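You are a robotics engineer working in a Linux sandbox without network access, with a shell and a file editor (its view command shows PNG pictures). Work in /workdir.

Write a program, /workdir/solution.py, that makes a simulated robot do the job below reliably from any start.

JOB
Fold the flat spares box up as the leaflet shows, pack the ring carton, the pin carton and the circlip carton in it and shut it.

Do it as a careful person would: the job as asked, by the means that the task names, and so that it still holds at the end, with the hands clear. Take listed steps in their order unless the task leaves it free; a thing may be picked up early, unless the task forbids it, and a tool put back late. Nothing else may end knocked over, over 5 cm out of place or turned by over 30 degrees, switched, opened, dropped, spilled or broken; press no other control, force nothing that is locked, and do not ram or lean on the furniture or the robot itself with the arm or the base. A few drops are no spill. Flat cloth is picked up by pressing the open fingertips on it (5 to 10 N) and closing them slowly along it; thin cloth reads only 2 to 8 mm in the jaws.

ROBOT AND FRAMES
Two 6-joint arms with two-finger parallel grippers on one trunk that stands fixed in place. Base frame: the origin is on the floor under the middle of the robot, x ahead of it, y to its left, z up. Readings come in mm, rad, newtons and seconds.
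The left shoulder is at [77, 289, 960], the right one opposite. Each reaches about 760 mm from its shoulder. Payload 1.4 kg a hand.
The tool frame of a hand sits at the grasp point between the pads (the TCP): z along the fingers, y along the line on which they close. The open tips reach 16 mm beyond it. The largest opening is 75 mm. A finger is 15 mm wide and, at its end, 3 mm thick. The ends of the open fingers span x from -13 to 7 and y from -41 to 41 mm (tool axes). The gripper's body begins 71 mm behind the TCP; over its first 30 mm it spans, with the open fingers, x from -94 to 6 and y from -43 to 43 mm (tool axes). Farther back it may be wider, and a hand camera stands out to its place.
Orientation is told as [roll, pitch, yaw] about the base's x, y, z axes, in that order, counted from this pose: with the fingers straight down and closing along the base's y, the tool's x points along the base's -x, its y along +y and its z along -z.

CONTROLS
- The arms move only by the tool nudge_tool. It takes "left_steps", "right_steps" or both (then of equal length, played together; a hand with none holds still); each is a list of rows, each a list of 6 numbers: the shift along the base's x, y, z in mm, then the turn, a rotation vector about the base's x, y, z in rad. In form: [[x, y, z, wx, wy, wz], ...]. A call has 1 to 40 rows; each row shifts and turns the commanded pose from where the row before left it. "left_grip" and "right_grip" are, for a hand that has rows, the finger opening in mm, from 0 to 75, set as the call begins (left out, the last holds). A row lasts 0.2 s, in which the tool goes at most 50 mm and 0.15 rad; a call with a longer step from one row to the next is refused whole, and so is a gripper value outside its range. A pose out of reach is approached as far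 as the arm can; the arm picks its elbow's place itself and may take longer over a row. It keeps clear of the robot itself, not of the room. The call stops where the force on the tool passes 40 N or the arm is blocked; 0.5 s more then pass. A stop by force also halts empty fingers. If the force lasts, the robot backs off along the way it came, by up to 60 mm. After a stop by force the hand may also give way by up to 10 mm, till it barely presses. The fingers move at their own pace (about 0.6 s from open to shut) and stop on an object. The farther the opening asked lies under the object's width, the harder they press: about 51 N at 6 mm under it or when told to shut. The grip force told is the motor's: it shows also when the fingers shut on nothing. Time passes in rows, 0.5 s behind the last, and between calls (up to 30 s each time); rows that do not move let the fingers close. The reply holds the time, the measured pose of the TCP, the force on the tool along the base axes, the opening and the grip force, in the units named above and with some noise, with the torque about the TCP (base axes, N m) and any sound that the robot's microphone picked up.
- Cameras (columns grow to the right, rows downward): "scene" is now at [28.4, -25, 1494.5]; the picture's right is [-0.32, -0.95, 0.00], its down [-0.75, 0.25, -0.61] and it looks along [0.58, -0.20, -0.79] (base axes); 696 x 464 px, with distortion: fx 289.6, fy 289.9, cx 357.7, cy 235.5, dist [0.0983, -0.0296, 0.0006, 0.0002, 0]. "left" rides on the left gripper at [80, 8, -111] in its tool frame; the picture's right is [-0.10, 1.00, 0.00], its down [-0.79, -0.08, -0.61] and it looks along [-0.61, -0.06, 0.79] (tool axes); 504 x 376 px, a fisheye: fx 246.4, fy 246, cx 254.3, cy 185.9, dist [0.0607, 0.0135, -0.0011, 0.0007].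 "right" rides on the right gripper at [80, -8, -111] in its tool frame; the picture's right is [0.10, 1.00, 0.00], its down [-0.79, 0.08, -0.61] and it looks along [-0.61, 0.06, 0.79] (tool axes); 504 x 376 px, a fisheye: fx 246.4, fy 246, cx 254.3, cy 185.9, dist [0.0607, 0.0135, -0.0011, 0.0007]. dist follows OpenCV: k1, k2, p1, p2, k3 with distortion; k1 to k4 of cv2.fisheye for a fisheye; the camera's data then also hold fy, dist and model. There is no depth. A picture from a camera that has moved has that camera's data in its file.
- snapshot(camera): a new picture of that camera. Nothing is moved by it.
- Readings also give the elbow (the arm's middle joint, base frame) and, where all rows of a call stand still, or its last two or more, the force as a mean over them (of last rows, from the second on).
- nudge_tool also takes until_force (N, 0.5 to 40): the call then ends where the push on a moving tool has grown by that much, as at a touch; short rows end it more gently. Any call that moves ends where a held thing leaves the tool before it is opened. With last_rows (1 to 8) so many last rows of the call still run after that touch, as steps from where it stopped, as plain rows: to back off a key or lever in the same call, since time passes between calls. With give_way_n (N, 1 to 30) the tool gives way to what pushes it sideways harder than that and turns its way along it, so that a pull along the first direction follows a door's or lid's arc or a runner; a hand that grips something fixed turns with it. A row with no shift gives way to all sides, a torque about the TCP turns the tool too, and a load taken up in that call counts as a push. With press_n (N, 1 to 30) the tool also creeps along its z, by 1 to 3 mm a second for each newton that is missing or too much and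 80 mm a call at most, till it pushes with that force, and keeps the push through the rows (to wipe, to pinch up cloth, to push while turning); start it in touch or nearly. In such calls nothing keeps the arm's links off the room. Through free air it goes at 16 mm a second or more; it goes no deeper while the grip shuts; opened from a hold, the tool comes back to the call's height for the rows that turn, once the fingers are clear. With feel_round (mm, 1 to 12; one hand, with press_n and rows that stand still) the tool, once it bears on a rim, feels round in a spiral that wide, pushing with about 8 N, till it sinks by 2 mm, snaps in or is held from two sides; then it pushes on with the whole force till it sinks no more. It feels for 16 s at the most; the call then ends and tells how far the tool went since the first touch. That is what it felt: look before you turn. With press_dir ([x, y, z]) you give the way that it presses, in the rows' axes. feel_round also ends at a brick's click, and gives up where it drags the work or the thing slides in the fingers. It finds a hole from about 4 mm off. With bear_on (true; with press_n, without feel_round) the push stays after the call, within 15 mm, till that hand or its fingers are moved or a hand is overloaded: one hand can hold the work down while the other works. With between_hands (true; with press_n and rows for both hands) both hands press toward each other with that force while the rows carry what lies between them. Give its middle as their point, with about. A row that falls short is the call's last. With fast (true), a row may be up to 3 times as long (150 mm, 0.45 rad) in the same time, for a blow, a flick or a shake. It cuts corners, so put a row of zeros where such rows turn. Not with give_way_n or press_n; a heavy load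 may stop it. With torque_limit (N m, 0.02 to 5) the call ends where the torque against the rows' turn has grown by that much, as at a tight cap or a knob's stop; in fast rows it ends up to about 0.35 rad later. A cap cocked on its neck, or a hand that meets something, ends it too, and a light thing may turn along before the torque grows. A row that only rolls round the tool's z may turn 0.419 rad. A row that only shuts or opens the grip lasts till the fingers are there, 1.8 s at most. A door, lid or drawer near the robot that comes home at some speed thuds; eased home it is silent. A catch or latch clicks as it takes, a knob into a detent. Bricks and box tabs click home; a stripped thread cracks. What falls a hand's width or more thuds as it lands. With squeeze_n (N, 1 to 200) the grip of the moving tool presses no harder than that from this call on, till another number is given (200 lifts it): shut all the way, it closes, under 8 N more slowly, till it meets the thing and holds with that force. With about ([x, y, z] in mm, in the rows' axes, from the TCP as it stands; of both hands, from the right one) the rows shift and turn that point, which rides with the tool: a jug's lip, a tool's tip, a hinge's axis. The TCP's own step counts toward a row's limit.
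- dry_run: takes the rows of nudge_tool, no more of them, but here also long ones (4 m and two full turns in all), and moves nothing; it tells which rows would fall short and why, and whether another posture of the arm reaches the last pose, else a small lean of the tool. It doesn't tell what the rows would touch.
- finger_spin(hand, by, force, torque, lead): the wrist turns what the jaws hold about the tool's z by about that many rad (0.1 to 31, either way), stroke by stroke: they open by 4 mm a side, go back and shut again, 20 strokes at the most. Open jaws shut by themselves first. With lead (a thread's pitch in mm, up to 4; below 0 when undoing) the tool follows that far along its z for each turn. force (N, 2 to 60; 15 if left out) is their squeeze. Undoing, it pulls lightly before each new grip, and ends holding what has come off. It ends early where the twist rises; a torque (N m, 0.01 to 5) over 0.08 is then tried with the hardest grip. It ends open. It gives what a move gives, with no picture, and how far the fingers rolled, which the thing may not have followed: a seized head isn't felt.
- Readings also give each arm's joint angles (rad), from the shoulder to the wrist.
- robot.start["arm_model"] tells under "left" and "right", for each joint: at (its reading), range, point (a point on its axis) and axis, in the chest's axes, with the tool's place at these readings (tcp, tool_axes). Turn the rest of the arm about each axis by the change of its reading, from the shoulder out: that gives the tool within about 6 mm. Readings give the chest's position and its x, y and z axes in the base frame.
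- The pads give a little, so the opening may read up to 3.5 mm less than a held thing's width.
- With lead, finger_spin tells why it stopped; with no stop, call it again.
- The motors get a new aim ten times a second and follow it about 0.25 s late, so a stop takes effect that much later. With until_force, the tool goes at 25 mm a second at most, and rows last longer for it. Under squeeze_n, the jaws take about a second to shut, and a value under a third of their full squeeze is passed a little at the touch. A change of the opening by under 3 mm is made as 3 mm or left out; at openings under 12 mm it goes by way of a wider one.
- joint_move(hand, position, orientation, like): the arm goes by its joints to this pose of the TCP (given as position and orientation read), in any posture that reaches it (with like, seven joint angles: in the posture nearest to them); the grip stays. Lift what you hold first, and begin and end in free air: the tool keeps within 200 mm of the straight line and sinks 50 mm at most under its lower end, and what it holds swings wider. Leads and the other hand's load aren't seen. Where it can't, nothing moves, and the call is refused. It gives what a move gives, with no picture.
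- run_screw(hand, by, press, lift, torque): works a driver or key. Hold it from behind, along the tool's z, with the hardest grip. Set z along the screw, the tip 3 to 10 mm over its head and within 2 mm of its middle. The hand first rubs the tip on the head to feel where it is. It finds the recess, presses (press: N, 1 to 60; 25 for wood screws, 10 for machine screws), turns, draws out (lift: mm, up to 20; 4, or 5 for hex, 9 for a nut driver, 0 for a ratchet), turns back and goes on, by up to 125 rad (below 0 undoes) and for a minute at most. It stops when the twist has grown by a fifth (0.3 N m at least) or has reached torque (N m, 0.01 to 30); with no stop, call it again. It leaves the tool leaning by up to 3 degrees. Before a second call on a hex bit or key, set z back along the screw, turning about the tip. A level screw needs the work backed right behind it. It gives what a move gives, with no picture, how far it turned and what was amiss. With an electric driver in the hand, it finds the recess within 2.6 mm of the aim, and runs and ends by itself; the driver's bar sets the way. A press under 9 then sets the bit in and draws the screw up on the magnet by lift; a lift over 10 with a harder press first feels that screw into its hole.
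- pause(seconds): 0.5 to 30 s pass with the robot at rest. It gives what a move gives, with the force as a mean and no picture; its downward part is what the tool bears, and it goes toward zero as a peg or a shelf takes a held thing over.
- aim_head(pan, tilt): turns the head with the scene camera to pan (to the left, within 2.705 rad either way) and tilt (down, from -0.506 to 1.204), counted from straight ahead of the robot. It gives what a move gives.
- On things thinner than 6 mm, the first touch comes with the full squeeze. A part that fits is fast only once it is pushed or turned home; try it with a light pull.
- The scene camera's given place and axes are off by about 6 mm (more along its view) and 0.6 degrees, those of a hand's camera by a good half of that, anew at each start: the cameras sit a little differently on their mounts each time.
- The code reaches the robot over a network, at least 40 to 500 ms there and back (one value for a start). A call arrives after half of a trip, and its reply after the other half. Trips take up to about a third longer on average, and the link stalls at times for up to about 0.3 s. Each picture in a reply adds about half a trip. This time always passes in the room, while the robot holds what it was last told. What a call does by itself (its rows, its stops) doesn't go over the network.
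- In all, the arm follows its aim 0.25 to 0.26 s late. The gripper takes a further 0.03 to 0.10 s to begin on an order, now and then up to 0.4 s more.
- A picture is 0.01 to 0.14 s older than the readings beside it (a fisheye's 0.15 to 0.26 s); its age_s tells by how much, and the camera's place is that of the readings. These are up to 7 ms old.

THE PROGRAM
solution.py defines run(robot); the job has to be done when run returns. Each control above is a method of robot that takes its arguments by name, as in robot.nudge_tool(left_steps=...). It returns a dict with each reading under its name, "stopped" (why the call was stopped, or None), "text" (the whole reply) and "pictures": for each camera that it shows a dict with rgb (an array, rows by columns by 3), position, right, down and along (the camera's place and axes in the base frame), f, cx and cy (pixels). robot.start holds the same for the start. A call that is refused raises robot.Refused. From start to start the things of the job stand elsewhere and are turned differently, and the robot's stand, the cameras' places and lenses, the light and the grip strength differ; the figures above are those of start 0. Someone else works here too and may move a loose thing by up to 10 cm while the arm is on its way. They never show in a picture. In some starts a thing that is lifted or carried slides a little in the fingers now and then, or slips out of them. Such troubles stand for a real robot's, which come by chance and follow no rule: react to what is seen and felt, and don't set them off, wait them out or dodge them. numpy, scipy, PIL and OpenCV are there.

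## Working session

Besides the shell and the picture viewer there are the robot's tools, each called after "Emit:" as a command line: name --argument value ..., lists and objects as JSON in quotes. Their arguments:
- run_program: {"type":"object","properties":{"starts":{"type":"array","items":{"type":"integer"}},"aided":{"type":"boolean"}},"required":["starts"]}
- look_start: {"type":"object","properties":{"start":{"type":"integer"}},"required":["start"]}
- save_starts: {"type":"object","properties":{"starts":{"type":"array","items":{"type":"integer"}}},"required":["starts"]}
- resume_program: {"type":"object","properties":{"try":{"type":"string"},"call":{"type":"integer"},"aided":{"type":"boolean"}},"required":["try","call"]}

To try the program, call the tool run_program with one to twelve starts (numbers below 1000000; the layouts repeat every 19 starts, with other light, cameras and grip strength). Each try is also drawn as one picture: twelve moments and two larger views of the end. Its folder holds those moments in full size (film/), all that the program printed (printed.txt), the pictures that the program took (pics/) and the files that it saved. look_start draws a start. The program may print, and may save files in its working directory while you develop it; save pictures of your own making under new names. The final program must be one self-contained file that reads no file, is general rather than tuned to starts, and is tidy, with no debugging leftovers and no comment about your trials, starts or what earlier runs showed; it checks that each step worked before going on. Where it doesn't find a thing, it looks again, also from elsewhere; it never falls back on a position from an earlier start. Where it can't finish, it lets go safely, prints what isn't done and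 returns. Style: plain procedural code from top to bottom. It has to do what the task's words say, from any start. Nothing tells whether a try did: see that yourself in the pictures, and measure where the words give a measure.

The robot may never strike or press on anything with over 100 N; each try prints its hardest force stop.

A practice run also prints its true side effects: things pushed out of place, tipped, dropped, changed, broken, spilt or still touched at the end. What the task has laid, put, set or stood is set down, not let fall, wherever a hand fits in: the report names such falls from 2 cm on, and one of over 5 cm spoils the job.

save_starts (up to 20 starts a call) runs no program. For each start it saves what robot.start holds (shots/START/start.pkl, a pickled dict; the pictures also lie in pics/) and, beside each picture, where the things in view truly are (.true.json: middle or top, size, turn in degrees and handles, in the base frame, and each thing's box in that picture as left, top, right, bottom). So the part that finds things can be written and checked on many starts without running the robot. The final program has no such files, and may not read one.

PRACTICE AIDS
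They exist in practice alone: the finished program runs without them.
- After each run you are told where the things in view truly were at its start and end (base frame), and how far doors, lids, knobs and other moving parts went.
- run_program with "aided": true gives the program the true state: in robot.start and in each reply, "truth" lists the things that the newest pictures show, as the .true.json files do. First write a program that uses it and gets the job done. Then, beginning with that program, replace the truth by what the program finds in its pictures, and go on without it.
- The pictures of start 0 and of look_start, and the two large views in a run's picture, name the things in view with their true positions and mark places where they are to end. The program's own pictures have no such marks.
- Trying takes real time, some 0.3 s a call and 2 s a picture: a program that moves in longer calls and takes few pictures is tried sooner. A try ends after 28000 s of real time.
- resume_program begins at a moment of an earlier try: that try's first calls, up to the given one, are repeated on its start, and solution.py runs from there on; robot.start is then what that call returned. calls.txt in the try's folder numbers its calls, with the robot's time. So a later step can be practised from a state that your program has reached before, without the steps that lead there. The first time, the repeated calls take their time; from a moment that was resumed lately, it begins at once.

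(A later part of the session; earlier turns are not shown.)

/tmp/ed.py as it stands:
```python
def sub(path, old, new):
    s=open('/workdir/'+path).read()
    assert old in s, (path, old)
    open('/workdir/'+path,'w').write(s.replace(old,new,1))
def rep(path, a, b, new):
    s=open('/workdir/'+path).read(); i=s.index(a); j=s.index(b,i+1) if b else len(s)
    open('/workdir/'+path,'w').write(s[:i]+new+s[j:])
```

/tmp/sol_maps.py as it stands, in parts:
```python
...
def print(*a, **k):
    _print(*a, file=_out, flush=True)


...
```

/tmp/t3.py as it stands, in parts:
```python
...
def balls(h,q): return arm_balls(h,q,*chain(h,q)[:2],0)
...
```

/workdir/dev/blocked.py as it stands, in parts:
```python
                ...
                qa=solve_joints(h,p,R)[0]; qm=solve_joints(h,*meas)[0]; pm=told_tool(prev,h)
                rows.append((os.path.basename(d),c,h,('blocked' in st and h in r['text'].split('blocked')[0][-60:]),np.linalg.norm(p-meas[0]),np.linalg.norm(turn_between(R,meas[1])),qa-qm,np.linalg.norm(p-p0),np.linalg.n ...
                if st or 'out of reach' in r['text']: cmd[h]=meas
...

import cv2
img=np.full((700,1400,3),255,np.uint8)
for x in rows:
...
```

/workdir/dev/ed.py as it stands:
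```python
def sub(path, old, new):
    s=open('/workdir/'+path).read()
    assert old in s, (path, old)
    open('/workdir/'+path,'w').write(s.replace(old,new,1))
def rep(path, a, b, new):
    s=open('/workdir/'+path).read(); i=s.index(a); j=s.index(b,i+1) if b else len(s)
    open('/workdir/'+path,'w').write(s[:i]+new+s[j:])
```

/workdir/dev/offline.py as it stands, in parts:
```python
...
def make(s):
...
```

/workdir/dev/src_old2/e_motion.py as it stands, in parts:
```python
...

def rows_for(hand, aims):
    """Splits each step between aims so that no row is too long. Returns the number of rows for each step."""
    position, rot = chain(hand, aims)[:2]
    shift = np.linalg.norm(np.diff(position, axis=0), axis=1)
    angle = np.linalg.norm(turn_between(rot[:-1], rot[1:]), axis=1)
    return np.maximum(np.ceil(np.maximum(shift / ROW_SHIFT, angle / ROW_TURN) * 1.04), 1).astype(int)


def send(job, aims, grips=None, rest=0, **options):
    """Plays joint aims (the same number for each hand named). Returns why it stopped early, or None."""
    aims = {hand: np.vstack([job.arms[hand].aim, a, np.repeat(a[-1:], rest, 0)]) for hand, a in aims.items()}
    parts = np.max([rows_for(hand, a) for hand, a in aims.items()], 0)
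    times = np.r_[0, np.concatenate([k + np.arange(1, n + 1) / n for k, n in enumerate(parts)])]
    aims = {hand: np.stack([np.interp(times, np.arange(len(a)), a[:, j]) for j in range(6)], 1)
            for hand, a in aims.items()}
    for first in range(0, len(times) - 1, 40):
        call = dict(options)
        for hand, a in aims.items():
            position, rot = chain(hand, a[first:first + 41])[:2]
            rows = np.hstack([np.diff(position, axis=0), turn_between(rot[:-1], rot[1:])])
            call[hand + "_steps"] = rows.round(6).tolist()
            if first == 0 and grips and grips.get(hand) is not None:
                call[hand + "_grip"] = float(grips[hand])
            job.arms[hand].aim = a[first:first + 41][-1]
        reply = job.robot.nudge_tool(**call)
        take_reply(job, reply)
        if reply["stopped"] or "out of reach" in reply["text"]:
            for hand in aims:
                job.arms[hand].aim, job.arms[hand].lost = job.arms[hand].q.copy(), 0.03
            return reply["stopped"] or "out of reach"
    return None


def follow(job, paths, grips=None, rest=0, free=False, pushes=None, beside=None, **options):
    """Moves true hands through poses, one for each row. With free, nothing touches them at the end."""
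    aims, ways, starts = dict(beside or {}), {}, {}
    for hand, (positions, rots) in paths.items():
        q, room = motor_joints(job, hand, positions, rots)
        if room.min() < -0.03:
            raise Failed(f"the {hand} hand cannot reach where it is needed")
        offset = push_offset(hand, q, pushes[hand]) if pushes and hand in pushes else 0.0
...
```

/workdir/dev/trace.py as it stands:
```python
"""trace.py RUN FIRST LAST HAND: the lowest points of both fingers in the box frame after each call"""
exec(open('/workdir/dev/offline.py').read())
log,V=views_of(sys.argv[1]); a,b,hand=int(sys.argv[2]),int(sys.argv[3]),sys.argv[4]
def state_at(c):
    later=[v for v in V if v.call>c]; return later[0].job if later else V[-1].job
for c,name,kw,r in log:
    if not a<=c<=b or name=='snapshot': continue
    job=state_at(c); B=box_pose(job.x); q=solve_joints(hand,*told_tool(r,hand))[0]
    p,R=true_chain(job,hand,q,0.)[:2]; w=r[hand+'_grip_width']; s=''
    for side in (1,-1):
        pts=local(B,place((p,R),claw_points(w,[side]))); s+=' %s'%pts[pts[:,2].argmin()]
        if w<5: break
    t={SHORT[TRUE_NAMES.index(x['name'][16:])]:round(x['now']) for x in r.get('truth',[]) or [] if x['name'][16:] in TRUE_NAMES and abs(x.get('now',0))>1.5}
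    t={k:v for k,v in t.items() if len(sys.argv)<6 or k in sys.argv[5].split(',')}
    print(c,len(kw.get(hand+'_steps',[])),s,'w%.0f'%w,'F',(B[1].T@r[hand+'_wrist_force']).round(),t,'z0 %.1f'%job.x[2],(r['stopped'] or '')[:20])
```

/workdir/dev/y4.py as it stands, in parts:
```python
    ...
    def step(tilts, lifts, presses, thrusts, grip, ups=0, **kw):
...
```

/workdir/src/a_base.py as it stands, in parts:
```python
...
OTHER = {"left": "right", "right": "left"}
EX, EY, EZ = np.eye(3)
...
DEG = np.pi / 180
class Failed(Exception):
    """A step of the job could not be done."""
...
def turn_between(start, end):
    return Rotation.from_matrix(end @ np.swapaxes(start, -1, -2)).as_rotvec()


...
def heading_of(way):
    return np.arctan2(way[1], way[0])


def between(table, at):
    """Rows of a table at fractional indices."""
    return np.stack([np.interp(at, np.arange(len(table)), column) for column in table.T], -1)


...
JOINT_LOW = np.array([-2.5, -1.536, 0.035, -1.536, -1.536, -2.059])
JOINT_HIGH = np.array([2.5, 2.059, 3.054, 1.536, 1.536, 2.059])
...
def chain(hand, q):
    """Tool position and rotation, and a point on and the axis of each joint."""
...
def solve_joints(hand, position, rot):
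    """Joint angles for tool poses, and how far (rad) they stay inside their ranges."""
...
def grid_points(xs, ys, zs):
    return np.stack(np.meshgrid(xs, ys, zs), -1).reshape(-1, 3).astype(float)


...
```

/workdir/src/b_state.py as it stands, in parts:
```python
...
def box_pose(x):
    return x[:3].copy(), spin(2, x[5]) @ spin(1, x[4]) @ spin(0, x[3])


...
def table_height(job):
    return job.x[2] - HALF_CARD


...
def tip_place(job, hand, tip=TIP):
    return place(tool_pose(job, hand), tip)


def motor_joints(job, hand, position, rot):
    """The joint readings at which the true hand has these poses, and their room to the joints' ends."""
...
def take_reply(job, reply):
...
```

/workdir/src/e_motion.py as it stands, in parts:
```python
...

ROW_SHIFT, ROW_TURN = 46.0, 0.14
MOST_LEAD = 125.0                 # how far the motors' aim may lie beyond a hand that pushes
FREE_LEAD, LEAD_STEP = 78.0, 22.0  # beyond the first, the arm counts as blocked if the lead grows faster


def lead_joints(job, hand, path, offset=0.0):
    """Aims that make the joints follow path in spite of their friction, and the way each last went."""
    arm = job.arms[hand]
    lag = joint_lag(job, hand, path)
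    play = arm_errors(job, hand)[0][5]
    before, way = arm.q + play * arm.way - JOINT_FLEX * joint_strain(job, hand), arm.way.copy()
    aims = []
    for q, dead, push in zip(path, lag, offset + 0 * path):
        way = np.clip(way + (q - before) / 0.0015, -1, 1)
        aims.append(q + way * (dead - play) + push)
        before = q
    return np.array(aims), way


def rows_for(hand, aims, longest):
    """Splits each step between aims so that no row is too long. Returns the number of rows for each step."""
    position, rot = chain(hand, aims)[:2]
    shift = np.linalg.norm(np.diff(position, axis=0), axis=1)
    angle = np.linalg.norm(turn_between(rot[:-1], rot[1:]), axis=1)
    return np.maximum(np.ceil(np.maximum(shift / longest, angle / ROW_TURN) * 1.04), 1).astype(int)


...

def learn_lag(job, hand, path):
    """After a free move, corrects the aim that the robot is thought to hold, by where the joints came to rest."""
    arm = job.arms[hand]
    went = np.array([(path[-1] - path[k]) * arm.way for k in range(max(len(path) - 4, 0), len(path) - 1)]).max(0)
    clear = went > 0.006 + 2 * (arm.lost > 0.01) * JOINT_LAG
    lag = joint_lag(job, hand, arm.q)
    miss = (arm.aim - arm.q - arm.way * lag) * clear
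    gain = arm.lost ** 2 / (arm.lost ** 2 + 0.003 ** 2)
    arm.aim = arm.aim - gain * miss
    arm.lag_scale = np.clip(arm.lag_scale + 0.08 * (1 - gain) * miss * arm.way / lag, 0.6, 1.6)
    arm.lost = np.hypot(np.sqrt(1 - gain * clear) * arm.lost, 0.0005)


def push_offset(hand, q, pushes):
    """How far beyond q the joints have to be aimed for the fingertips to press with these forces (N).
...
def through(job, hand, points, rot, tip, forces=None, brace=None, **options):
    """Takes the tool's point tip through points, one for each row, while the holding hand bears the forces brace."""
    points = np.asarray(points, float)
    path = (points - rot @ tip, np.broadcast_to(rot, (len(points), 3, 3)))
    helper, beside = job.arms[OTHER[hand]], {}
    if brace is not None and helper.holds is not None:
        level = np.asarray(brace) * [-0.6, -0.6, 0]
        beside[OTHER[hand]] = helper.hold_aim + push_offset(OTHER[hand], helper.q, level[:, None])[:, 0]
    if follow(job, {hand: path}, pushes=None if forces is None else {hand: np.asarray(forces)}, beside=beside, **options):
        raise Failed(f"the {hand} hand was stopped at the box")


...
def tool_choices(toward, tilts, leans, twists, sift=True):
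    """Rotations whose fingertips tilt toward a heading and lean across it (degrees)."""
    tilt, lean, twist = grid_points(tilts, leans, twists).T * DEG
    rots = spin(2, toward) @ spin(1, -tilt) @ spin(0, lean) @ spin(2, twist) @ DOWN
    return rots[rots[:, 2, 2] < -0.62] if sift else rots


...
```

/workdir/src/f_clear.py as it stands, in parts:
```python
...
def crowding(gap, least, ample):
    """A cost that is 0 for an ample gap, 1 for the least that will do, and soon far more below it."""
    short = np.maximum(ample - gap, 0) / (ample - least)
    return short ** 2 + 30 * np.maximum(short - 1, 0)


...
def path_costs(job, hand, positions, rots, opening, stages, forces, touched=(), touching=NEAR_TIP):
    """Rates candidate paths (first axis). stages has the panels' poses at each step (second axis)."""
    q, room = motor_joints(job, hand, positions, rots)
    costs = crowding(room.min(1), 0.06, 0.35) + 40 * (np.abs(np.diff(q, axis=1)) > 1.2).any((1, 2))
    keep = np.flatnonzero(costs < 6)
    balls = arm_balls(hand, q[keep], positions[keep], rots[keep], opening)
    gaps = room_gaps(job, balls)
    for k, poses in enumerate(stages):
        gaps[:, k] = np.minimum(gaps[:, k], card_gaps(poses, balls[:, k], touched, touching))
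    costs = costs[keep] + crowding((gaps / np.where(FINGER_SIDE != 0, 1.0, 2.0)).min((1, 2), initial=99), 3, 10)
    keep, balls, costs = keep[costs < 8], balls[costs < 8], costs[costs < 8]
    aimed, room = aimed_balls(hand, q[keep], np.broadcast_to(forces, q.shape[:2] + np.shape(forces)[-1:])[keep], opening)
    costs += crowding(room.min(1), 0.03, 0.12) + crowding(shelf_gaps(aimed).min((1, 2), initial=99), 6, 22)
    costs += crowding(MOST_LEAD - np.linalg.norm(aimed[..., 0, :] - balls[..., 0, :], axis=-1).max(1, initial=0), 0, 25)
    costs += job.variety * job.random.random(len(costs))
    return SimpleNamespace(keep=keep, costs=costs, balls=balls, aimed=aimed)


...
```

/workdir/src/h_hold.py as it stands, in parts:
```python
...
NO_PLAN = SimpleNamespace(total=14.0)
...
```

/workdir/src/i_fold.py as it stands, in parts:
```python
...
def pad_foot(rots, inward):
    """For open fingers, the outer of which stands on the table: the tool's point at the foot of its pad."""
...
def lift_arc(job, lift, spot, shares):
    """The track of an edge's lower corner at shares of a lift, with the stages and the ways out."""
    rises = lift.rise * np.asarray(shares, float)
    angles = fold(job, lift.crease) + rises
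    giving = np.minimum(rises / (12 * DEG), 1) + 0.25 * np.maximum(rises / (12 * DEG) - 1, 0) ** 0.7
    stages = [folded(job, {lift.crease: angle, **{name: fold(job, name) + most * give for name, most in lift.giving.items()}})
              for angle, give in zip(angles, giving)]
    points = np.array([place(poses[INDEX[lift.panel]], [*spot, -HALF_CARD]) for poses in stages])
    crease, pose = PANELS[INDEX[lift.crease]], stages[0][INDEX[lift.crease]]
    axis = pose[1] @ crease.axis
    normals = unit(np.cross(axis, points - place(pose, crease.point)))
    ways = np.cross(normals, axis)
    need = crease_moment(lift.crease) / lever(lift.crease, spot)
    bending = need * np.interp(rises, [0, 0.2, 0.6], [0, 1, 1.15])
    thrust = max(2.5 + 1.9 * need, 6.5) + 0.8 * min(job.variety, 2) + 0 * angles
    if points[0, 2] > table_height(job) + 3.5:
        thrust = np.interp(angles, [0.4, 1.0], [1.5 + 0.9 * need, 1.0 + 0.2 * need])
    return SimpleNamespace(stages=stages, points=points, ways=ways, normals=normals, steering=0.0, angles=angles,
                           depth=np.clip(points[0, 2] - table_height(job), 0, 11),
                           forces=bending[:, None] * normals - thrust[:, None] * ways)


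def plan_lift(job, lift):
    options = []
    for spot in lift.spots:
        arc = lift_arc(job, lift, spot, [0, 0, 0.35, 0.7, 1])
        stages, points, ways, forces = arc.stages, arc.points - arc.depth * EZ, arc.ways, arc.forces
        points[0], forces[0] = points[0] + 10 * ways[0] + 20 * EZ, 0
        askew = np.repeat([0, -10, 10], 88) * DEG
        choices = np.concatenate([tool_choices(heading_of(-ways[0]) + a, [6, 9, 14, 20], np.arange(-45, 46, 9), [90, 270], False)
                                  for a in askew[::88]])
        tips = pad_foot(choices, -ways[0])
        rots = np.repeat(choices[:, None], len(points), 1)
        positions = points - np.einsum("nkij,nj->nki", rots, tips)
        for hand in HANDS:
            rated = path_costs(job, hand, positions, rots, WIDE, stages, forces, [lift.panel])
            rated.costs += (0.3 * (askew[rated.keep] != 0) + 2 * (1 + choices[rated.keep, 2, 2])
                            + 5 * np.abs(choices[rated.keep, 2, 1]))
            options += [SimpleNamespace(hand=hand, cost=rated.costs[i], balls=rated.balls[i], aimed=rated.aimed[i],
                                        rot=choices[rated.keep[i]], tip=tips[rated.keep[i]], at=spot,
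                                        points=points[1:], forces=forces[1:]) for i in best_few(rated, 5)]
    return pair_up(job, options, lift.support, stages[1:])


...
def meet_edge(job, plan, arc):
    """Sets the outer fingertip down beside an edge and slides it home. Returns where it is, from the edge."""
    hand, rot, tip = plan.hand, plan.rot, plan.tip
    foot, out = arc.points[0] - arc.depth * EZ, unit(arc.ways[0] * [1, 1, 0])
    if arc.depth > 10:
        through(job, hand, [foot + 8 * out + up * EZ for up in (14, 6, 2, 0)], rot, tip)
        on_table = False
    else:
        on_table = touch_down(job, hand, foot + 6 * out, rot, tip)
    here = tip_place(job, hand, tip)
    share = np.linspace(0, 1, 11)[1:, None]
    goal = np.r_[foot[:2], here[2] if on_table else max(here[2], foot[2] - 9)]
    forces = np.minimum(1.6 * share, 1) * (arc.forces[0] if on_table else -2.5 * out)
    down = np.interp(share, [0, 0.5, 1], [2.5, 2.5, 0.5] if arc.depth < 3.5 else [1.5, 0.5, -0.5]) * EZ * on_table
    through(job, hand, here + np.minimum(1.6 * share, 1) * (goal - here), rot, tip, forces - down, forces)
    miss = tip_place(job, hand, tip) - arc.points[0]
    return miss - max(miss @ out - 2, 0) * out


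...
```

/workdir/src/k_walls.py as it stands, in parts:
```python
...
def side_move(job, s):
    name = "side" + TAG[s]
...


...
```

View /workdir/pics/blocked.png

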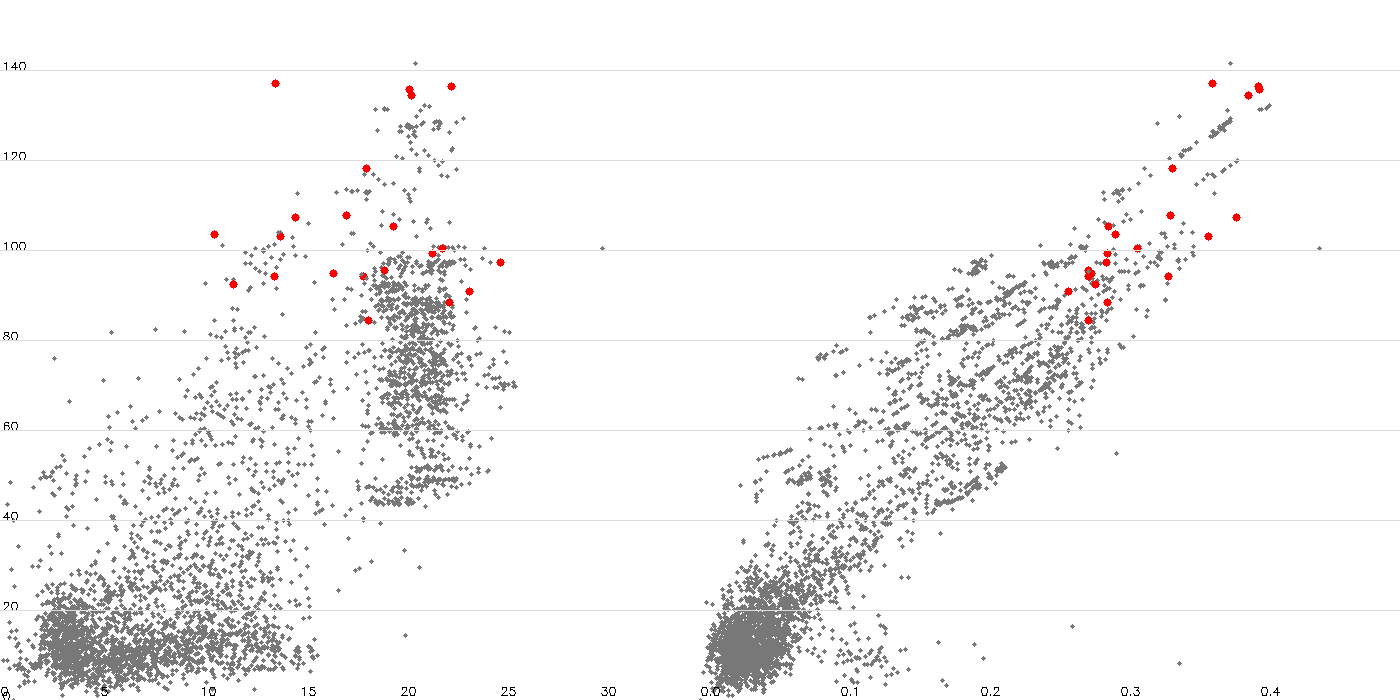

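```bash
cd /workdir && python3 - <<'EOF'
s=open('/workdir/dev/blocked.py').read()
s=s.replace(",qm,meas[0]-pm[0]))",",qm,meas[0]-pm[0],(p,R),pm,(p0,R0),meas))")
s=s[:s.index("import cv2\nimg")]+'''
sel=[x for x in rows if (x[3] or not x[13]) and x[0]>'03' and x[11]>74 and (x[3] or x[8]<12) and x[15][2]>0]
for x in sorted(sel,key=lambda x:x[11]):
    h=x[2]; qa=solve_joints(h,*x[24])[0]; qm=solve_joints(h,*x[25])[0]; q0=solve_joints(h,*x[26])[0]
    print(x[0][:3]+x[0][9:],x[1],h[0],'B' if x[3] else ' ','n%d'%x[9],'%.0f>%.0f'%(x[10],x[11]),'rot %.2f'%np.linalg.norm(turn_between(x[24][1],x[25][1])),(qa-qm),'dq',((qa-q0)*100).round().astype(int),'aim %.0f hand %.1f'%(x[7],x[8]),'F %.0f'%np.linalg.norm(x[20]))
'''
open('/workdir/dev/blocked.py','w').write(s)
EOF
python3 dev/blocked.py | tail -75
```

```text
0344 30 l   n4 61>82 rot 0.25 [ 0.02 -0.06 -0.09 -0.08  0.1  -0.04] dq [ 1 -7 -2  4  0 -1] aim 27 hand 8.3 F 13
0745 37 r   n4 56>82 rot 0.27 [-0.01 -0.06 -0.05 -0.15  0.06 -0.03] dq [-1 -8  0  2  4  1] aim 38 hand 8.3 F 15
0344 32 l   n4 78>82 rot 0.25 [ 0.02 -0.04 -0.09 -0.09  0.11 -0.04] dq [ 1 -1 -1  2 -1 -1] aim 6 hand 5.2 F 12
0734 92 r   n4 77>82 rot 0.24 [-0.05 -0.04 -0.08 -0.04 -0.12  0.08] dq [ 0  0 -1  0  0  0] aim 5 hand 6.1 F 12
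0344 34 l   n4 79>83 rot 0.26 [ 0.02 -0.02 -0.09 -0.12  0.1  -0.05] dq [ 0  0 -1  0  0  0] aim 4 hand 2.3 F 11
0756 118 l   n1 63>83 rot 0.26 [ 0.03 -0.   -0.08 -0.14  0.09 -0.03] dq [ 1  1 -2 -4  3  0] aim 20 hand 1.1 F 12
0344 33 l   n4 79>83 rot 0.26 [ 0.03 -0.04 -0.09 -0.1   0.1  -0.05] dq [ 1 -1 -1  2 -1 -1] aim 5 hand 5.5 F 13
0344 36 l   n4 82>83 rot 0.29 [ 0.01 -0.02 -0.08 -0.15  0.14 -0.03] dq [0 0 0 0 3 1] aim 3 hand 1.6 F 9
0344 35 l   n4 81>83 rot 0.27 [ 0.02 -0.02 -0.08 -0.14  0.11 -0.04] dq [ 0  0  0 -1  0  0] aim 3 hand 1.9 F 12
0757 42 r   n5 56>84 rot 0.25 [-0.06  0.05 -0.14 -0.12 -0.06  0.08] dq [-1 -1 -4 -5 -1  1] aim 34 hand 1.8 F 21
0740 42 r   n4 82>85 rot 0.24 [-0.05 -0.04 -0.06 -0.07 -0.13  0.04] dq [ 0 -1 -1  2  0  0] aim 5 hand 3.1 F 11
0748 160 r   n4 84>85 rot 0.27 [-0.04 -0.04 -0.06 -0.13 -0.14  0.04] dq [-1 -1 -1  4  0  0] aim 5 hand 4.1 F 12
0734 88 r   n4 47>85 rot 0.22 [-0.06 -0.07 -0.07 -0.03 -0.08  0.08] dq [-3 -8 -1  1  1  2] aim 45 hand 9.0 F 13
0757 77 r   n1 71>85 rot 0.26 [-0.05 -0.03 -0.03 -0.16 -0.09  0.06] dq [ 0 -4  2 -2  0  0] aim 18 hand 0.4 F 21
0745 40 r   n4 78>85 rot 0.28 [ 0.   -0.05 -0.07 -0.17  0.05 -0.05] dq [ 0 -1 -1  1  3  0] aim 9 hand 5.3 F 12
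0745 41 r   n4 81>85 rot 0.28 [ 0.01 -0.05 -0.07 -0.18  0.03 -0.05] dq [ 0  0 -1  1 -1  0] aim 5 hand 6.7 F 11
0757 86 r B n1 71>85 rot 0.28 [-0.05 -0.03 -0.03 -0.17 -0.08  0.07] dq [-1 -4  2 -2  1  1] aim 20 hand 3.9 F 22
0756 102 l   n2 101>86 rot 0.31 [ 0.02 -0.01 -0.05 -0.22  0.12 -0.05] dq [-1  0  2  2 -1  1] aim 15 hand 1.2 F 15
0748 161 r   n4 82>87 rot 0.28 [-0.04 -0.03 -0.07 -0.13 -0.14  0.05] dq [ 0 -1 -1  1  0  0] aim 5 hand 4.5 F 13
0748 162 r   n4 83>87 rot 0.28 [-0.04 -0.03 -0.07 -0.13 -0.14  0.05] dq [-1  0 -1  1  0  0] aim 5 hand 6.7 F 13
0740 41 r   n4 53>87 rot 0.25 [-0.05 -0.05 -0.06 -0.08 -0.12  0.04] dq [-1 -9 -1  0  0  1] aim 53 hand 7.9 F 15
0757 94 r   n2 70>88 rot 0.28 [-0.06 -0.02 -0.05 -0.15 -0.09  0.07] dq [-1 -2 -3  1  1  1] aim 22 hand 2.7 F 14
0740 43 r   n4 82>89 rot 0.25 [-0.06 -0.04 -0.07 -0.07 -0.14  0.04] dq [ 0 -1 -1  0  0  0] aim 7 hand 2.4 F 12
0757 67 r   n2 71>89 rot 0.28 [-0.05 -0.02 -0.05 -0.15 -0.09  0.06] dq [-1 -2 -2  1  0  1] aim 23 hand 1.9 F 17
0756 136 l B n2 101>90 rot 0.32 [ 0.02 -0.05 -0.04 -0.18  0.11 -0.05] dq [-1  1  2 -1 -1  1] aim 12 hand 4.4 F 14
0748 159 r   n4 66>91 rot 0.30 [-0.04 -0.06 -0.04 -0.16 -0.13  0.05] dq [-1 -9  1  0  0  1] aim 37 hand 10.4 F 16
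0740 46 r   n4 91>92 rot 0.27 [-0.06 -0.03 -0.07 -0.08 -0.16  0.05] dq [ 0  0 -1  2  0  0] aim 4 hand 9.9 F 12
0743 56 r B n5 54>93 rot 0.27 [-0.05 -0.08 -0.01 -0.13 -0.06  0.06] dq [ -1 -10   2   0   2   1] aim 59 hand 6.5 F 23
0743 40 r B n4 52>94 rot 0.28 [-0.03 -0.05 -0.08 -0.09 -0.11  0.07] dq [ -1 -10   1   1   1   1] aim 60 hand 5.7 F 12
0756 95 l   n4 72>94 rot 0.29 [ 0.03 -0.06 -0.07 -0.12  0.1  -0.03] dq [ 1 -2 -2 -1  2  0] aim 22 hand 2.2 F 13
0757 43 r   n1 82>95 rot 0.29 [-0.07  0.   -0.09 -0.16 -0.06  0.09] dq [-1 -3  2 -2  1  1] aim 19 hand 0.6 F 25
0756 47 l   n4 75>95 rot 0.33 [ 0.01 -0.06 -0.05 -0.19  0.13 -0.02] dq [ 1 -6  0  1 -1 -1] aim 26 hand 3.6 F 16
0740 44 r   n4 87>95 rot 0.27 [-0.06 -0.04 -0.07 -0.08 -0.15  0.04] dq [ 0 -1 -1  0 -1  0] aim 9 hand 4.5 F 12
0747 56 r B n4 56>96 rot 0.27 [-0.04 -0.08 -0.04 -0.12 -0.06  0.06] dq [-1 -8 -1  2  1  1] aim 54 hand 6.8 F 18
0757 95 r B n1 86>96 rot 0.30 [-0.05 -0.05 -0.03 -0.17 -0.09  0.07] dq [ 0 -2  0  0  0  0] aim 15 hand 5.4 F 22
0743 72 r B n4 60>96 rot 0.27 [-0.04 -0.07 -0.04 -0.12 -0.07  0.06] dq [ 0 -9 -1  2  2  0] aim 56 hand 4.9 F 19
0740 45 r   n4 92>96 rot 0.28 [-0.06 -0.04 -0.08 -0.08 -0.15  0.04] dq [-1  0 -1  1  0  0] aim 5 hand 6.2 F 13
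0743 88 r B n4 63>97 rot 0.29 [-0.04 -0.09 -0.02 -0.15 -0.07  0.06] dq [ -1 -10   1   2   2   1] aim 53 hand 5.7 F 17
03411 30 r   n4 93>97 rot 0.28 [-0.03 -0.05 -0.1  -0.09 -0.11  0.04] dq [ 0 -1 -1  3 -2  0] aim 6 hand 4.2 F 10
0756 72 l   n1 95>97 rot 0.32 [ 0.03 -0.05 -0.07 -0.15  0.09 -0.07] dq [0 0 0 0 0 0] aim 2 hand 0.7 F 13
0756 96 l   n4 92>97 rot 0.31 [ 0.03 -0.06 -0.06 -0.15  0.1  -0.06] dq [ 0 -1  0  0  0 -3] aim 5 hand 2.0 F 14
0756 48 l   n4 93>97 rot 0.34 [ 0.   -0.06 -0.05 -0.19  0.14 -0.02] dq [ 0 -1  0  1  0  0] aim 5 hand 2.2 F 13
0756 132 l   n4 76>98 rot 0.30 [ 0.05 -0.06 -0.07 -0.14  0.07 -0.06] dq [ 1 -6 -1  1 -1 -1] aim 26 hand 3.5 F 16
0756 71 l   n3 77>98 rot 0.31 [ 0.04 -0.06 -0.08 -0.14  0.08 -0.06] dq [ 1 -5 -2  2 -1 -1] aim 26 hand 3.7 F 16
03411 29 r   n4 67>99 rot 0.29 [-0.03 -0.06 -0.09 -0.1  -0.09  0.04] dq [-1 -9  1  0  0  2] aim 43 hand 7.8 F 15
0756 119 l   n3 82>99 rot 0.31 [ 0.03 -0.06 -0.08 -0.14  0.09 -0.04] dq [ 0 -5  0  1  0  0] aim 22 hand 1.7 F 16
0756 77 l B n2 104>99 rot 0.35 [ 0.02 -0.05 -0.06 -0.2   0.11 -0.05] dq [-1  0  2 -3 -1  1] aim 7 hand 4.5 F 14
0747 88 r B n4 65>99 rot 0.28 [-0.04 -0.09 -0.03 -0.13 -0.06  0.06] dq [-1 -9 -1  5  2  1] aim 52 hand 7.2 F 25
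03411 31 r   n4 94>99 rot 0.28 [-0.03 -0.05 -0.11 -0.09 -0.1   0.04] dq [ 0 -1 -1  1  1  0] aim 6 hand 2.3 F 11
0756 49 l   n4 96>99 rot 0.35 [ 0.   -0.06 -0.06 -0.2   0.15 -0.  ] dq [ 0 -1  0  0  0  1] aim 4 hand 1.9 F 13
0756 50 l   n4 98>99 rot 0.35 [ 0.   -0.06 -0.05 -0.2   0.15  0.  ] dq [0 0 0 0 0 1] aim 1 hand 0.6 F 14
0757 68 r   n1 88>100 rot 0.30 [-0.05 -0.05 -0.05 -0.16 -0.1   0.06] dq [ 0 -3  0  0  0  0] aim 17 hand 1.1 F 19
0756 101 l   n2 113>100 rot 0.35 [ 0.02 -0.01 -0.07 -0.23  0.14 -0.06] dq [-1  5  1 -5 -1  1] aim 17 hand 1.1 F 15
0756 74 l   n4 98>100 rot 0.33 [ 0.03 -0.06 -0.07 -0.16  0.09 -0.06] dq [0 0 0 0 0 0] aim 2 hand 1.1 F 14
03411 34 r   n4 97>101 rot 0.29 [-0.04 -0.03 -0.12 -0.1  -0.1   0.05] dq [ 0  0 -1  1  1  1] aim 4 hand 7.6 F 13
0756 75 l   n4 100>101 rot 0.34 [ 0.02 -0.06 -0.07 -0.17  0.12 -0.06] dq [-1  0  0  0  3  0] aim 1 hand 0.2 F 12
0756 73 l   n4 96>101 rot 0.33 [ 0.03 -0.06 -0.07 -0.15  0.09 -0.07] dq [ 0 -1 -1  1  0  0] aim 6 hand 3.4 F 14
0756 97 l   n4 95>101 rot 0.32 [ 0.03 -0.06 -0.07 -0.16  0.1  -0.07] dq [ 0 -1  0  0  0 -1] aim 6 hand 2.3 F 13
0757 78 r B n3 85>101 rot 0.28 [-0.05 -0.07 -0.02 -0.15 -0.09  0.07] dq [ 0 -4  0  2  0  0] aim 21 hand 3.9 F 11
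0747 72 r B n4 65>101 rot 0.28 [-0.05 -0.09 -0.03 -0.13 -0.07  0.06] dq [-1 -9  1  3  3  1] aim 53 hand 7.2 F 22
0756 133 l   n4 95>101 rot 0.33 [ 0.04 -0.07 -0.07 -0.15  0.12 -0.06] dq [ 0 -1  0  1  3  0] aim 7 hand 2.7 F 13
0756 120 l   n4 97>101 rot 0.33 [ 0.02 -0.06 -0.07 -0.16  0.09 -0.08] dq [-1 -1  0  0  0 -4] aim 6 hand 2.4 F 12
0756 135 l   n4 101>102 rot 0.34 [ 0.03 -0.06 -0.07 -0.17  0.12 -0.06] dq [0 0 0 0 0 0] aim 1 hand 0.6 F 13
03411 32 r   n4 97>103 rot 0.30 [-0.03 -0.05 -0.11 -0.1  -0.11  0.04] dq [ 0  0 -1  0  0  0] aim 6 hand 3.0 F 13
0756 134 l   n4 99>103 rot 0.34 [ 0.04 -0.07 -0.07 -0.16  0.12 -0.06] dq [ 0 -1  0  1  0  0] aim 4 hand 2.7 F 13
03411 33 r   n4 100>104 rot 0.30 [-0.03 -0.04 -0.12 -0.1  -0.11  0.05] dq [ 0  0 -1  1  0  0] aim 4 hand 7.7 F 13
0756 51 l B n4 99>104 rot 0.37 [ 0.   -0.06 -0.05 -0.22  0.15  0.  ] dq [ 0  0  0 -1  0  0] aim 5 hand 4.3 F 15
0756 98 l   n4 99>104 rot 0.33 [ 0.03 -0.06 -0.07 -0.16  0.12 -0.06] dq [ 0 -1  0  0  2  0] aim 6 hand 1.5 F 15
0756 76 l   n4 101>105 rot 0.35 [ 0.02 -0.06 -0.07 -0.17  0.12 -0.06] dq [ 0  0  0 -1  1  0] aim 4 hand 0.6 F 13
0756 121 l   n4 100>105 rot 0.35 [ 0.02 -0.06 -0.07 -0.16  0.12 -0.07] dq [ 0 -1  0  0  2  0] aim 6 hand 1.8 F 13
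0756 99 l   n4 103>107 rot 0.35 [ 0.03 -0.06 -0.07 -0.17  0.14 -0.06] dq [0 0 0 0 2 0] aim 4 hand 0.8 F 15
0747 40 r B n4 64>107 rot 0.28 [-0.06 -0.04 -0.12 -0.08 -0.03  0.08] dq [-1 -7 -4  3  1  1] aim 59 hand 6.9 F 20
03211 46 r B n5 75>109 rot 0.33 [-0.04 -0.07 -0.09 -0.13 -0.08  0.07] dq [-2 -9  0  0  1  2] aim 44 hand 5.9 F 17
0756 100 l   n4 106>113 rot 0.37 [ 0.03 -0.06 -0.08 -0.19  0.14 -0.06] dq [ 0  0  0 -1  0  0] aim 7 hand 0.3 F 15
0757 44 r B n3 94>115 rot 0.33 [-0.07 -0.03 -0.11 -0.14 -0.06  0.09] dq [-1 -4 -2  2  1  1] aim 29 hand 4.4 F 18
```

```bash
cd /workdir && python3 - <<'EOF'
exec(open('dev/ed.py').read())
rep('src/e_motion.py','ROW_SHIFT, ROW_TURN','def lead_joints','''ROW_SHIFT, ROW_TURN = 46.0, 0.14
MOST_LEAD = 84.0  # how far the motors' aim may lie beyond the hand before the arm counts as blocked


def lead_size(leads):
    """A lead counts for more if it is upward."""
    return np.linalg.norm(leads + 20 * EZ, axis=-1)


''')
rep('src/e_motion.py','def rows_for','def learn_lag','''def rows_for(hand, aims):
    """Splits each step between aims so that no row is too long. Returns the number of rows for each step."""
    position, rot = chain(hand, aims)[:2]
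    shift = np.linalg.norm(np.diff(position, axis=0), axis=1)
    angle = np.linalg.norm(turn_between(rot[:-1], rot[1:]), axis=1)
    return np.maximum(np.ceil(np.maximum(shift / ROW_SHIFT, angle / ROW_TURN) * 1.04), 1).astype(int)


def send(job, aims, grips=None, rest=0, **options):
    """Plays joint aims (the same number for each hand named). Returns why it stopped early, or None."""
    aims = {hand: np.vstack([job.arms[hand].aim, a, np.repeat(a[-1:], rest, 0)]) for hand, a in aims.items()}
    parts = np.max([rows_for(hand, a) for hand, a in aims.items()], 0)
    times = np.r_[0, np.concatenate([k + np.arange(1, n + 1) / n for k, n in enumerate(parts)])]
    for first in range(0, len(times) - 1, 40):
        call = dict(options)
        for hand in aims:
            some = between(aims[hand], times[first:first + 41])
            position, rot = chain(hand, some)[:2]
            rows = np.hstack([np.diff(position, axis=0), turn_between(rot[:-1], rot[1:])])
            call[hand + "_steps"] = rows.round(6).tolist()
            if first == 0 and grips and grips.get(hand) is not None:
                call[hand + "_grip"] = float(grips[hand])
            job.arms[hand].aim = some[-1]
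        reply = job.robot.nudge_tool(**call)
        take_reply(job, reply)
        if reply["stopped"] or "out of reach" in reply["text"]:
            for hand in aims:
                job.arms[hand].aim, job.arms[hand].lost = job.arms[hand].q.copy(), 0.03
            return reply["stopped"] or "out of reach"
    return None


def within_lead(hand, q, aims, offsets, most=MOST_LEAD):
    """The aims with as much of the offsets as keeps them near enough to the joints q."""
    shares = np.linspace(1, 0, 26)[:, None, None]
    sizes = lead_size(chain(hand, aims + shares * offsets)[0] - chain(hand, q)[0])
    return aims + shares[np.argmax((sizes < most) | (shares[..., 0] == 0), 0), 0] * offsets


def follow(job, paths, grips=None, rest=0, free=False, pushes=None, beside=None, **options):
    """Moves true hands through poses, one for each row. With free, nothing touches them at the end."""
    aims, ways, starts = dict(beside or {}), {}, {}
    for hand, (positions, rots) in paths.items():
        q, room = motor_joints(job, hand, positions, rots)
        if room.min() < -0.03:
            raise Failed(f"the {hand} hand cannot reach where it is needed")
        aims[hand], ways[hand] = lead_joints(job, hand, q)
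        if pushes and hand in pushes:
            aims[hand] = within_lead(hand, q, aims[hand], push_offset(hand, q, pushes[hand]))
        aims[hand] = np.clip(aims[hand], JOINT_LOW + 0.005, JOINT_HIGH - 0.005)
        starts[hand] = np.vstack([job.arms[hand].q, q])
    stopped = send(job, aims, grips, rest, **options)
    for hand in paths:
        job.arms[hand].way = ways[hand]
        if free and not stopped:
            learn_lag(job, hand, starts[hand])
    return stopped


''')
sub('src/e_motion.py','def lead_joints(job, hand, path, offset=0.0):','def lead_joints(job, hand, path):')
sub('src/e_motion.py','''    for q, dead, push in zip(path, lag, offset + 0 * path):''','''    for q, dead in zip(path, lag):''')
sub('src/e_motion.py','aims.append(q + way * (dead - play) + push)','aims.append(q + way * (dead - play))')
sub('src/e_motion.py','''        level = np.asarray(brace) * [-0.6, -0.6, 0]
        beside[OTHER[hand]] = helper.hold_aim + push_offset(OTHER[hand], helper.q, level[:, None])[:, 0]
''','''        offsets = push_offset(OTHER[hand], helper.q, np.asarray(brace) * [-0.6, -0.6, 0])
        beside[OTHER[hand]] = within_lead(OTHER[hand], helper.q, helper.hold_aim, offsets, MOST_LEAD + 15)
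''')
sub('src/f_clear.py','''    costs += crowding(MOST_LEAD - np.linalg.norm(aimed[..., 0, :] - balls[..., 0, :], axis=-1).max(1, initial=0), 0, 25)
''','''    costs += crowding(MOST_LEAD - lead_size(aimed[..., 0, :] - balls[..., 0, :]).max(1, initial=0), -8, 20)
''')
sub('src/i_fold.py','''    thrust = max(2.5 + 1.9 * need, 6.5) + 0.8 * min(job.variety, 2) + 0 * angles
    if points[0, 2] > table_height(job) + 3.5:
        thrust = np.interp(angles, [0.4, 1.0], [1.5 + 0.9 * need, 1.0 + 0.2 * need])
''','''    thrust = 3.2 + need + 0.5 * min(job.variety, 2) + 0 * angles
    if points[0, 2] > table_height(job) + 3.5:
        thrust = np.interp(angles, [0.5, 1.1], [2.2 + 0.9 * need, 1.0 + 0.3 * need])
''')
rep('src/i_fold.py','        askew = np.repeat([0, -10','        tips = pad_foot(choices','''        # The hand is turned a little, so that the lowest corner of the pad meets the edge first.
        askew, lean = grid_points([0, 6, 13], np.arange(-45, 46, 9), [0])[:, :2].T
        choices = np.concatenate([tool_choices(heading_of(-ways[0]) + a * DEG * np.sign(b), [6, 9, 14], [b], [90, 270], False)
                                  for a, b in zip(askew, lean)])
        awkward = np.repeat(0.06 * np.abs(askew - 6), 6) + 2 * (1 + choices[:, 2, 2]) + 8 * np.abs(choices[:, 2, 1]) - 0.8
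''')
sub('src/i_fold.py','''            rated.costs += (0.3 * (askew[rated.keep] != 0) + 2 * (1 + choices[rated.keep, 2, 2])
                            + 5 * np.abs(choices[rated.keep, 2, 1]))
''','''            rated.costs += awkward[rated.keep]
''')
rep('src/i_fold.py','    share = np.linspace(0, 1, 11)[1:, None]','    miss = tip_place(job, hand, tip) - arc.points[0]','''    goal = np.r_[foot[:2], here[2] if on_table else max(here[2], foot[2] - 9)]
    share = np.minimum(np.arange(1, 9) / 5, 1)[:, None]
    forces = -2.5 * share * out
    if on_table:
        forces = between(np.array([-4 * EZ, -7 * out - 4.5 * EZ, arc.forces[0] - 1.5 * EZ]), [0, .3, .6, .8, 1, 1, 1.5, 2])
    through(job, hand, here + share * (goal - here), rot, tip, forces, forces)
''')
EOF
cat > dev/plans.py <<'EOF'
exec(open('/workdir/dev/offline.py').read())
for s in range(19):
    job=make(s); out='%2d'%s
    for sg in (-1,1):
        p=plan_lift(job,side_move(job,sg))
        if p is NO_PLAN: out+='   %-44s'%'none'; continue
        B=box_pose(job.x)[1]; out+='   %s %.1f/%.1f at %4.0f z%-16s y%-15s'%(p.hand[0],p.cost,p.total,p.at[1],(B.T@p.rot[:,2]*100).round().astype(int),(B.T@p.rot[:,1]*100).round().astype(int))
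    print(out)
EOF
./build.py all && python3 dev/plans.py
```

```text
 0   r 0.5/1.7 at    0 z[  2  59 -80]    y[-99 -10 -10]     none                                        
 1   r 0.4/1.1 at  -45 z[  5  46 -89]    y[-99 -10 -10]     l 1.8/4.3 at    0 z[  9 -71 -70]    y[ 97  22 -10]  
 2   r 0.4/1.1 at    0 z[  5  46 -89]    y[-99 -10 -10]     l 0.4/1.3 at    0 z[ -2 -59 -80]    y[ 99  10 -10]  
 3   none                                           r 0.5/1.2 at   45 z[ -5 -46 -89]    y[ 99  10 -10]  
 4   l 0.7/1.7 at    0 z[  5 -46 -89]    y[-99  10 -10]     l 0.2/1.0 at    0 z[ -9  17 -98]    y[-99  10  10]  
 5   r 0.3/0.8 at    0 z[  5  46 -89]    y[99 10 10]        l 0.0/0.6 at    0 z[-10   0 -99]    y[ 99   0 -10]  
 6   r 0.3/1.0 at  -45 z[  5  46 -89]    y[-99 -10 -10]     l 0.5/1.5 at    0 z[ -2 -59 -80]    y[ 99  10 -10]  
 7   r 0.5/1.2 at  -45 z[  5  46 -89]    y[-99 -10 -10]     none                                        
 8   l 2.6/3.3 at   45 z[ -5 -59 -80]    y[-97  22 -10]     l 0.2/0.9 at   45 z[ -7 -32 -95]    y[-99 -10  10]  
 9   r 0.6/1.2 at    0 z[  2  59 -80]    y[-99 -10 -10]     l 2.4/5.0 at   45 z[  5 -59 -80]    y[-97 -22  10]  
10   r 3.5/4.1 at  -45 z[ -5  59 -80]    y[97 22 10]        l 0.0/0.8 at    0 z[-10   0 -99]    y[ 99   0 -10]  
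11   r 0.4/1.1 at  -45 z[  5  46 -89]    y[-99 -10 -10]     l 0.3/0.8 at    0 z[ -5 -46 -89]    y[ 99  10 -10]  
12   l 0.2/0.9 at    0 z[  7 -32 -95]    y[-99  10 -10]     r 0.4/1.2 at  -45 z[ -2  59 -80]    y[-99  10  10]  
13   r 0.5/1.1 at    0 z[  5  46 -89]    y[-99 -10 -10]     l 0.4/2.2 at  -45 z[ -2 -59 -80]    y[ 99  10 -10]  
14   none                                           l 0.3/1.6 at  -45 z[ -5 -46 -89]    y[ 99  10 -10]  
15   r 1.4/2.0 at  -45 z[ -1  46 -89]    y[97 22 10]        l 0.0/0.7 at    0 z[-10   0 -99]    y[ 99   0 -10]  
16   r 0.7/1.3 at  -45 z[  2  59 -80]    y[-99 -10 -10]     l 0.0/0.9 at    0 z[-10   0 -99]    y[ 99   0 -10]  
17   r 0.4/0.8 at    0 z[  5  46 -89]    y[99 10 10]        l 0.1/1.4 at    0 z[ -9 -17 -98]    y[ 99  10 -10]  
18   r 1.0/1.6 at  -45 z[  5  46 -89]    y[99 10 10]        l 0.0/0.6 at    0 z[-10   0 -99]    y[ 99   0 -10]  
```

```bash
cd /workdir && ./p 074_start0 190 | head -48; python3 dev/trace.py 074_start0 38 79 right s-,fe-,be-
```

```text
== 074_start0
--- survey at call 0, clock 0
--- raise_sides at call 32, clock 73
  32 >> lift side-: r 1.0/2.5 at [-145.    0.] z [  8.  59. -80.] hold [ 0. 20.] [  4. -51. -86.] var 0.0 1s
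  36 r 114/115 box 484 100 y-9 (-6 +3 +1)
       pushed 100% 9.3 N  s- 39
  51 r 95/99 82/84 38/44 box 484 100 y-8 (-7 +2 -0) s- 49
  51 >> stroke side-: r 0.1/0.9 at [-145.  -45.] z [ 23.  24. -94.] hold [ 0. 20.] [0. 0. 0.] var 0.0 2s
  54 r 101/107 box 484 100 y-8 (-6 +2 +0)
       pushed 100% 5.7 N  s- 88 fe- -24 be- -24
  69 r 82/104 82/100 56/59 box 482 101 y-9 (-6 +2 +1) s- 77/74 fe- -21/0MISS be- -23/0MISS
  69 >> slide l at [-103.2  -30.    24. ] from [476. 103.  -8.] to [440.  90.   7.]
  73 l 82/99 box 482 101 y-9 (-6 +2 +1) fe- -21/0MISS be- -23/0MISS
  81 l 87/108 box 442 86 y6 (-3 +1 +1) s- 87/81 fe- -21/0MISS be- -23/0MISS
  81 >> lift side+: l 0.9/2.8 at [145.   0.] z [ -8. -59. -80.] hold [-32. -20.] [ 31.  -7. -95.] var 0.0 1s
  86 l 86/98 box 442 86 y6 (-5 -1 +1) fe- -21/0MISS be- -23/0MISS
       pushed 98% 8.3 N  s+ 36
  99 l 78/91 61/74 59/82 box 442 86 y6 (-5 +1 +1) fe- -21/0MISS be- -23/0MISS s+ 16
  99 >> lift side+: l 0.9/2.1 at [145.   0.] z [ -8. -59. -80.] hold [-32. -20.] [0. 0. 0.] var 0.0 0s
 101 l 77/91 box 442 86 y6 (-6 +1 +1) fe- -21/0MISS be- -23/0MISS
       pushed 100% 3.4 N  s+ 84
 112 l 85/92 52/65 68/87 box 442 86 y6 (-6 +2 +1) fe- -21/0MISS be- -23/0MISS s+ 46/43
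 112 >> stroke side+: r 0.6/1.5 at [145. -45.] z [ 35.  67. -66.] hold [-32. -20.] [  2. -60. -80.] var 0.0 2s
 118 r 68/69 box 443 85 y6 (-6 +3 +1) fe- -21/0MISS be- -23/0MISS
       pushed 98% 6.2 N  s+ 138 fe+ -7 be+ -7
 134 r 81/84 78/108 123/163 box 443 85 y6 (-6 +2 +1) fe- -21/0MISS be- -23/0MISS s+ 82/79 fe+ -1 be+ -1
--- fold_ears at call 134, clock 316
 134 >> stroke front ear-: r 0.7/1.2 at [-141. -114.] z [ 41.  32. -86.] hold [32.  0.] [  1. -31. -95.] var 0.0 1s
 140 r 91/104 box 442 85 y6 (-4 +3 +1) fe- -21/0MISS be- -23/0MISS
       pushed 99% 0.7 N  s- 92 fe- 114
 152 r 75/76 38/46 61/72 box 442 85 y6 (-5 +3 +1) s- 74/78 fe- 32 be- -23/0MISS
 152 >> stroke front ear-: r 1.1/1.6 at [-141. -114.] z [ 26.  45. -86.] hold [32. 20.] [ 16. -12. -98.] var 0.7 1s
 158 r 52/65 box 442 85 y6 (-5 +3 +1) fe- 36 be- -23/0MISS
       pushed 99% 0.3 N  fe- 139
 168 r 49/50 47/54 65/66 box 442 86 y6 (-5 +3 +1) fe- 80/86 be- -23/0MISS
 168 >> slide l at [-101.2  -30.    24. ] from [437.  89.   7.] to [470.  75. -15.]
 172 l 75/79 box 442 86 y6 (-6 +2 +1) be- -23/0MISS
 180 l 84/86 box 471 72 y-16 (-4 +4 +1) s- 87/84 be- -23/0MISS
 180 >> stroke front ear+: r 1.8/2.4 at [ 141. -114.] z [  4.  51. -86.] hold [-32.  20.] [ -6. -24. -97.] var 0.0 5s
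 184 r 76/79 box 471 72 y-16 (-5 +5 +1) be- -23/0MISS
       pushed 99% 0.5 N  s+ 75 fe+ 130
 196 r 69/77 86/99 101/116 box 471 72 y-16 (-5 +4 +1) be- -23/0MISS fe+ 76/81
 196 >> stroke back ear-: l 0.6/1.5 at [-141.  114.] z [ 52.  -0. -86.] hold [  0. -40.] [ 10.  17. -98.] var 0.0 0s
 202 l 83/107 box 471 72 y-16 (-5 +3 +1) be- -18/0MISS
       pushed 100% 0.1 N  s- 76
 214 l 97/98 80/104 65/67 box 471 72 y-16 (-6 +3 +1)
 214 >> stroke back ear-: l 1.5/2.6 at [-141.  114.] z [ 61. -15. -78.] hold [  0. -40.] [ 11.  17. -98.] var 0.7 1s
 220 l 89/92 box 471 72 y-16 (-6 +3 +1)
38 2  [-153.1    0.    -5.6] [-76.1  -0.4   2.6] w75 F [-4. -7.  4.] {} z0 742.5 
39 2  [-153.3    0.4   -6. ] [-76.3   0.1   2.2] w75 F [-4. -9.  6.] {} z0 742.5 
40 10  [-140.3   -3.    -6. ] [-63.5  -4.    3.1] w75 F [-13.  -7.   3.] {} z0 742.5 
41 4  [-138.7   -2.5    1.7] [-61.8  -3.3  10.9] w75 F [-9. -0. -6.] {'s-': 8} z0 742.5 
42 4  [-138.1   -2.8    4.7] [-61.2  -3.6  13.8] w75 F [-10.  -0.  -6.] {'s-': 11} z0 742.5 
43 4  [-137.4   -2.8    7. ] [-60.5  -3.4  16.2] w75 F [-10.   1.  -6.] {'s-': 14} z0 742.5 
44 4  [-135.9   -3.    11.3] [-59.1  -3.7  20.5] w75 F [-11.   0.  -6.] {'s-': 19} z0 742.5 
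45 4  [-133.5   -3.    17. ] [-56.6  -3.9  26.2] w75 F [-12.  -1.  -5.] {'s-': 27} z0 742.5 
46 4  [-128.3   -3.1   25.4] [-51.4  -4.5  34.6] w75 F [-11.  -4.  -2.] {'s-': 39} z0 742.5 
47 0  [-93.1  -1.5  39.1] [-17.6  -6.8  55.1] w75 F [-5. -0. -2.] {'s-': 93} z0 742.5 
48 7  [-148.6   -0.9   40.9] [-71.8  -2.1  50.6] w75 F [ 0. -1. -3.] {'s-': 49} z0 742.5 
52 40  [-152.2  -59.4   63.6] w0 F [0. 1. 3.] {'s-': 49} z0 742.0 
53 3  [-151.9  -47.4   46.3] w0 F [-3. -7.  2.] {'s-': 49} z0 742.0 
55 5  [-139.9  -46.6   20.2] w0 F [-3. -7.  2.] {'s-': 49} z0 742.3 
56 4  [-116.9  -44.9   33.1] w0 F [-4. -3. -3.] {'s-': 76} z0 742.3 
57 4  [-106.3  -45.9   35.5] w0 F [-8. -8.  2.] {'s-': 92} z0 742.3 
58 4  [-93.1 -45.   35.8] w0 F [-8. -7.  3.] {'s-': 112} z0 742.3 
59 4  [-76.3 -42.2  33.4] w0 F [-6. -6.  1.] {'s-': 133} z0 742.3 
60 4  [-70.  -43.1  31.9] w0 F [-11.  -8.   6.] {'fe-': -6, 's-': 138, 'be-': -6} z0 742.3 
61 4  [-66.8 -43.5  29. ] w0 F [-13.  -8.   8.] {'fe-': -17, 's-': 143, 'be-': -17} z0 742.3 
62 4  [-65.  -43.7  26.6] w0 F [-13.  -9.   9.] {'fe-': -26, 's-': 146, 'be-': -26} z0 742.3 
63 4  [-63.  -43.8  24.2] w0 F [-16.  -8.  10.] {'fe-': -38, 's-': 150, 'be-': -38} z0 742.3 
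64 4  [-25.7 -60.2  16.7] w0 F [-5. -7.  3.] {'fe-': -24, 's-': 88, 'be-': -24} z0 742.3 
65 0  [-24.3 -58.1  18.2] w0 F [-4. -5.  2.] {'fe-': -24, 's-': 87, 'be-': -24} z0 742.3 
66 13  [-127.7  -41.5   59.7] w0 F [ 0. -1. -4.] {'fe-': -21, 's-': 77, 'be-': -23} z0 742.3 
70 36  [ -94.8 -499.5  281.4] w0 F [ 4. -1.  2.] {'s-': 77, 'be-': -23, 'fe-': -21} z0 742.4 
71 0  [ -96.7 -501.2  281. ] w0 F [4. 1. 2.] {'s-': 77, 'be-': -23, 'fe-': -21} z0 742.4 
72 0  [ -97.1 -501.3  280.8] w0 F [ 3. -0.  2.] {'s-': 77, 'fe-': -21, 'be-': -23} z0 742.4 
74 0  [-195.4 -447.3  280.8] w0 F [4. 0. 2.] {'s-': 77, 'fe-': -21, 'be-': -23} z0 742.4 
75 0  [-195.5 -446.8  280.8] w0 F [ 4. -1.  4.] {'s-': 90, 'fe-': -21, 'be-': -23} z0 742.4 
76 0  [-195.9 -446.9  280.6] w0 F [ 3. -0.  2.] {'s-': 90, 'fe-': -21, 'be-': -23} z0 742.4 
77 0  [-196.  -446.8  280.6] w0 F [ 4. -1.  2.] {'s-': 90, 'fe-': -21, 'be-': -23} z0 742.4 
78 0  [-196.2 -446.9  280.5] w0 F [ 5. -1.  2.] {'s-': 87, 'fe-': -21, 'be-': -23} z0 742.4 
79 0  [-196.3 -446.9  280.5] w0 F [ 4. -0.  2.] {'s-': 87, 'fe-': -21, 'be-': -23} z0 742.4 
```

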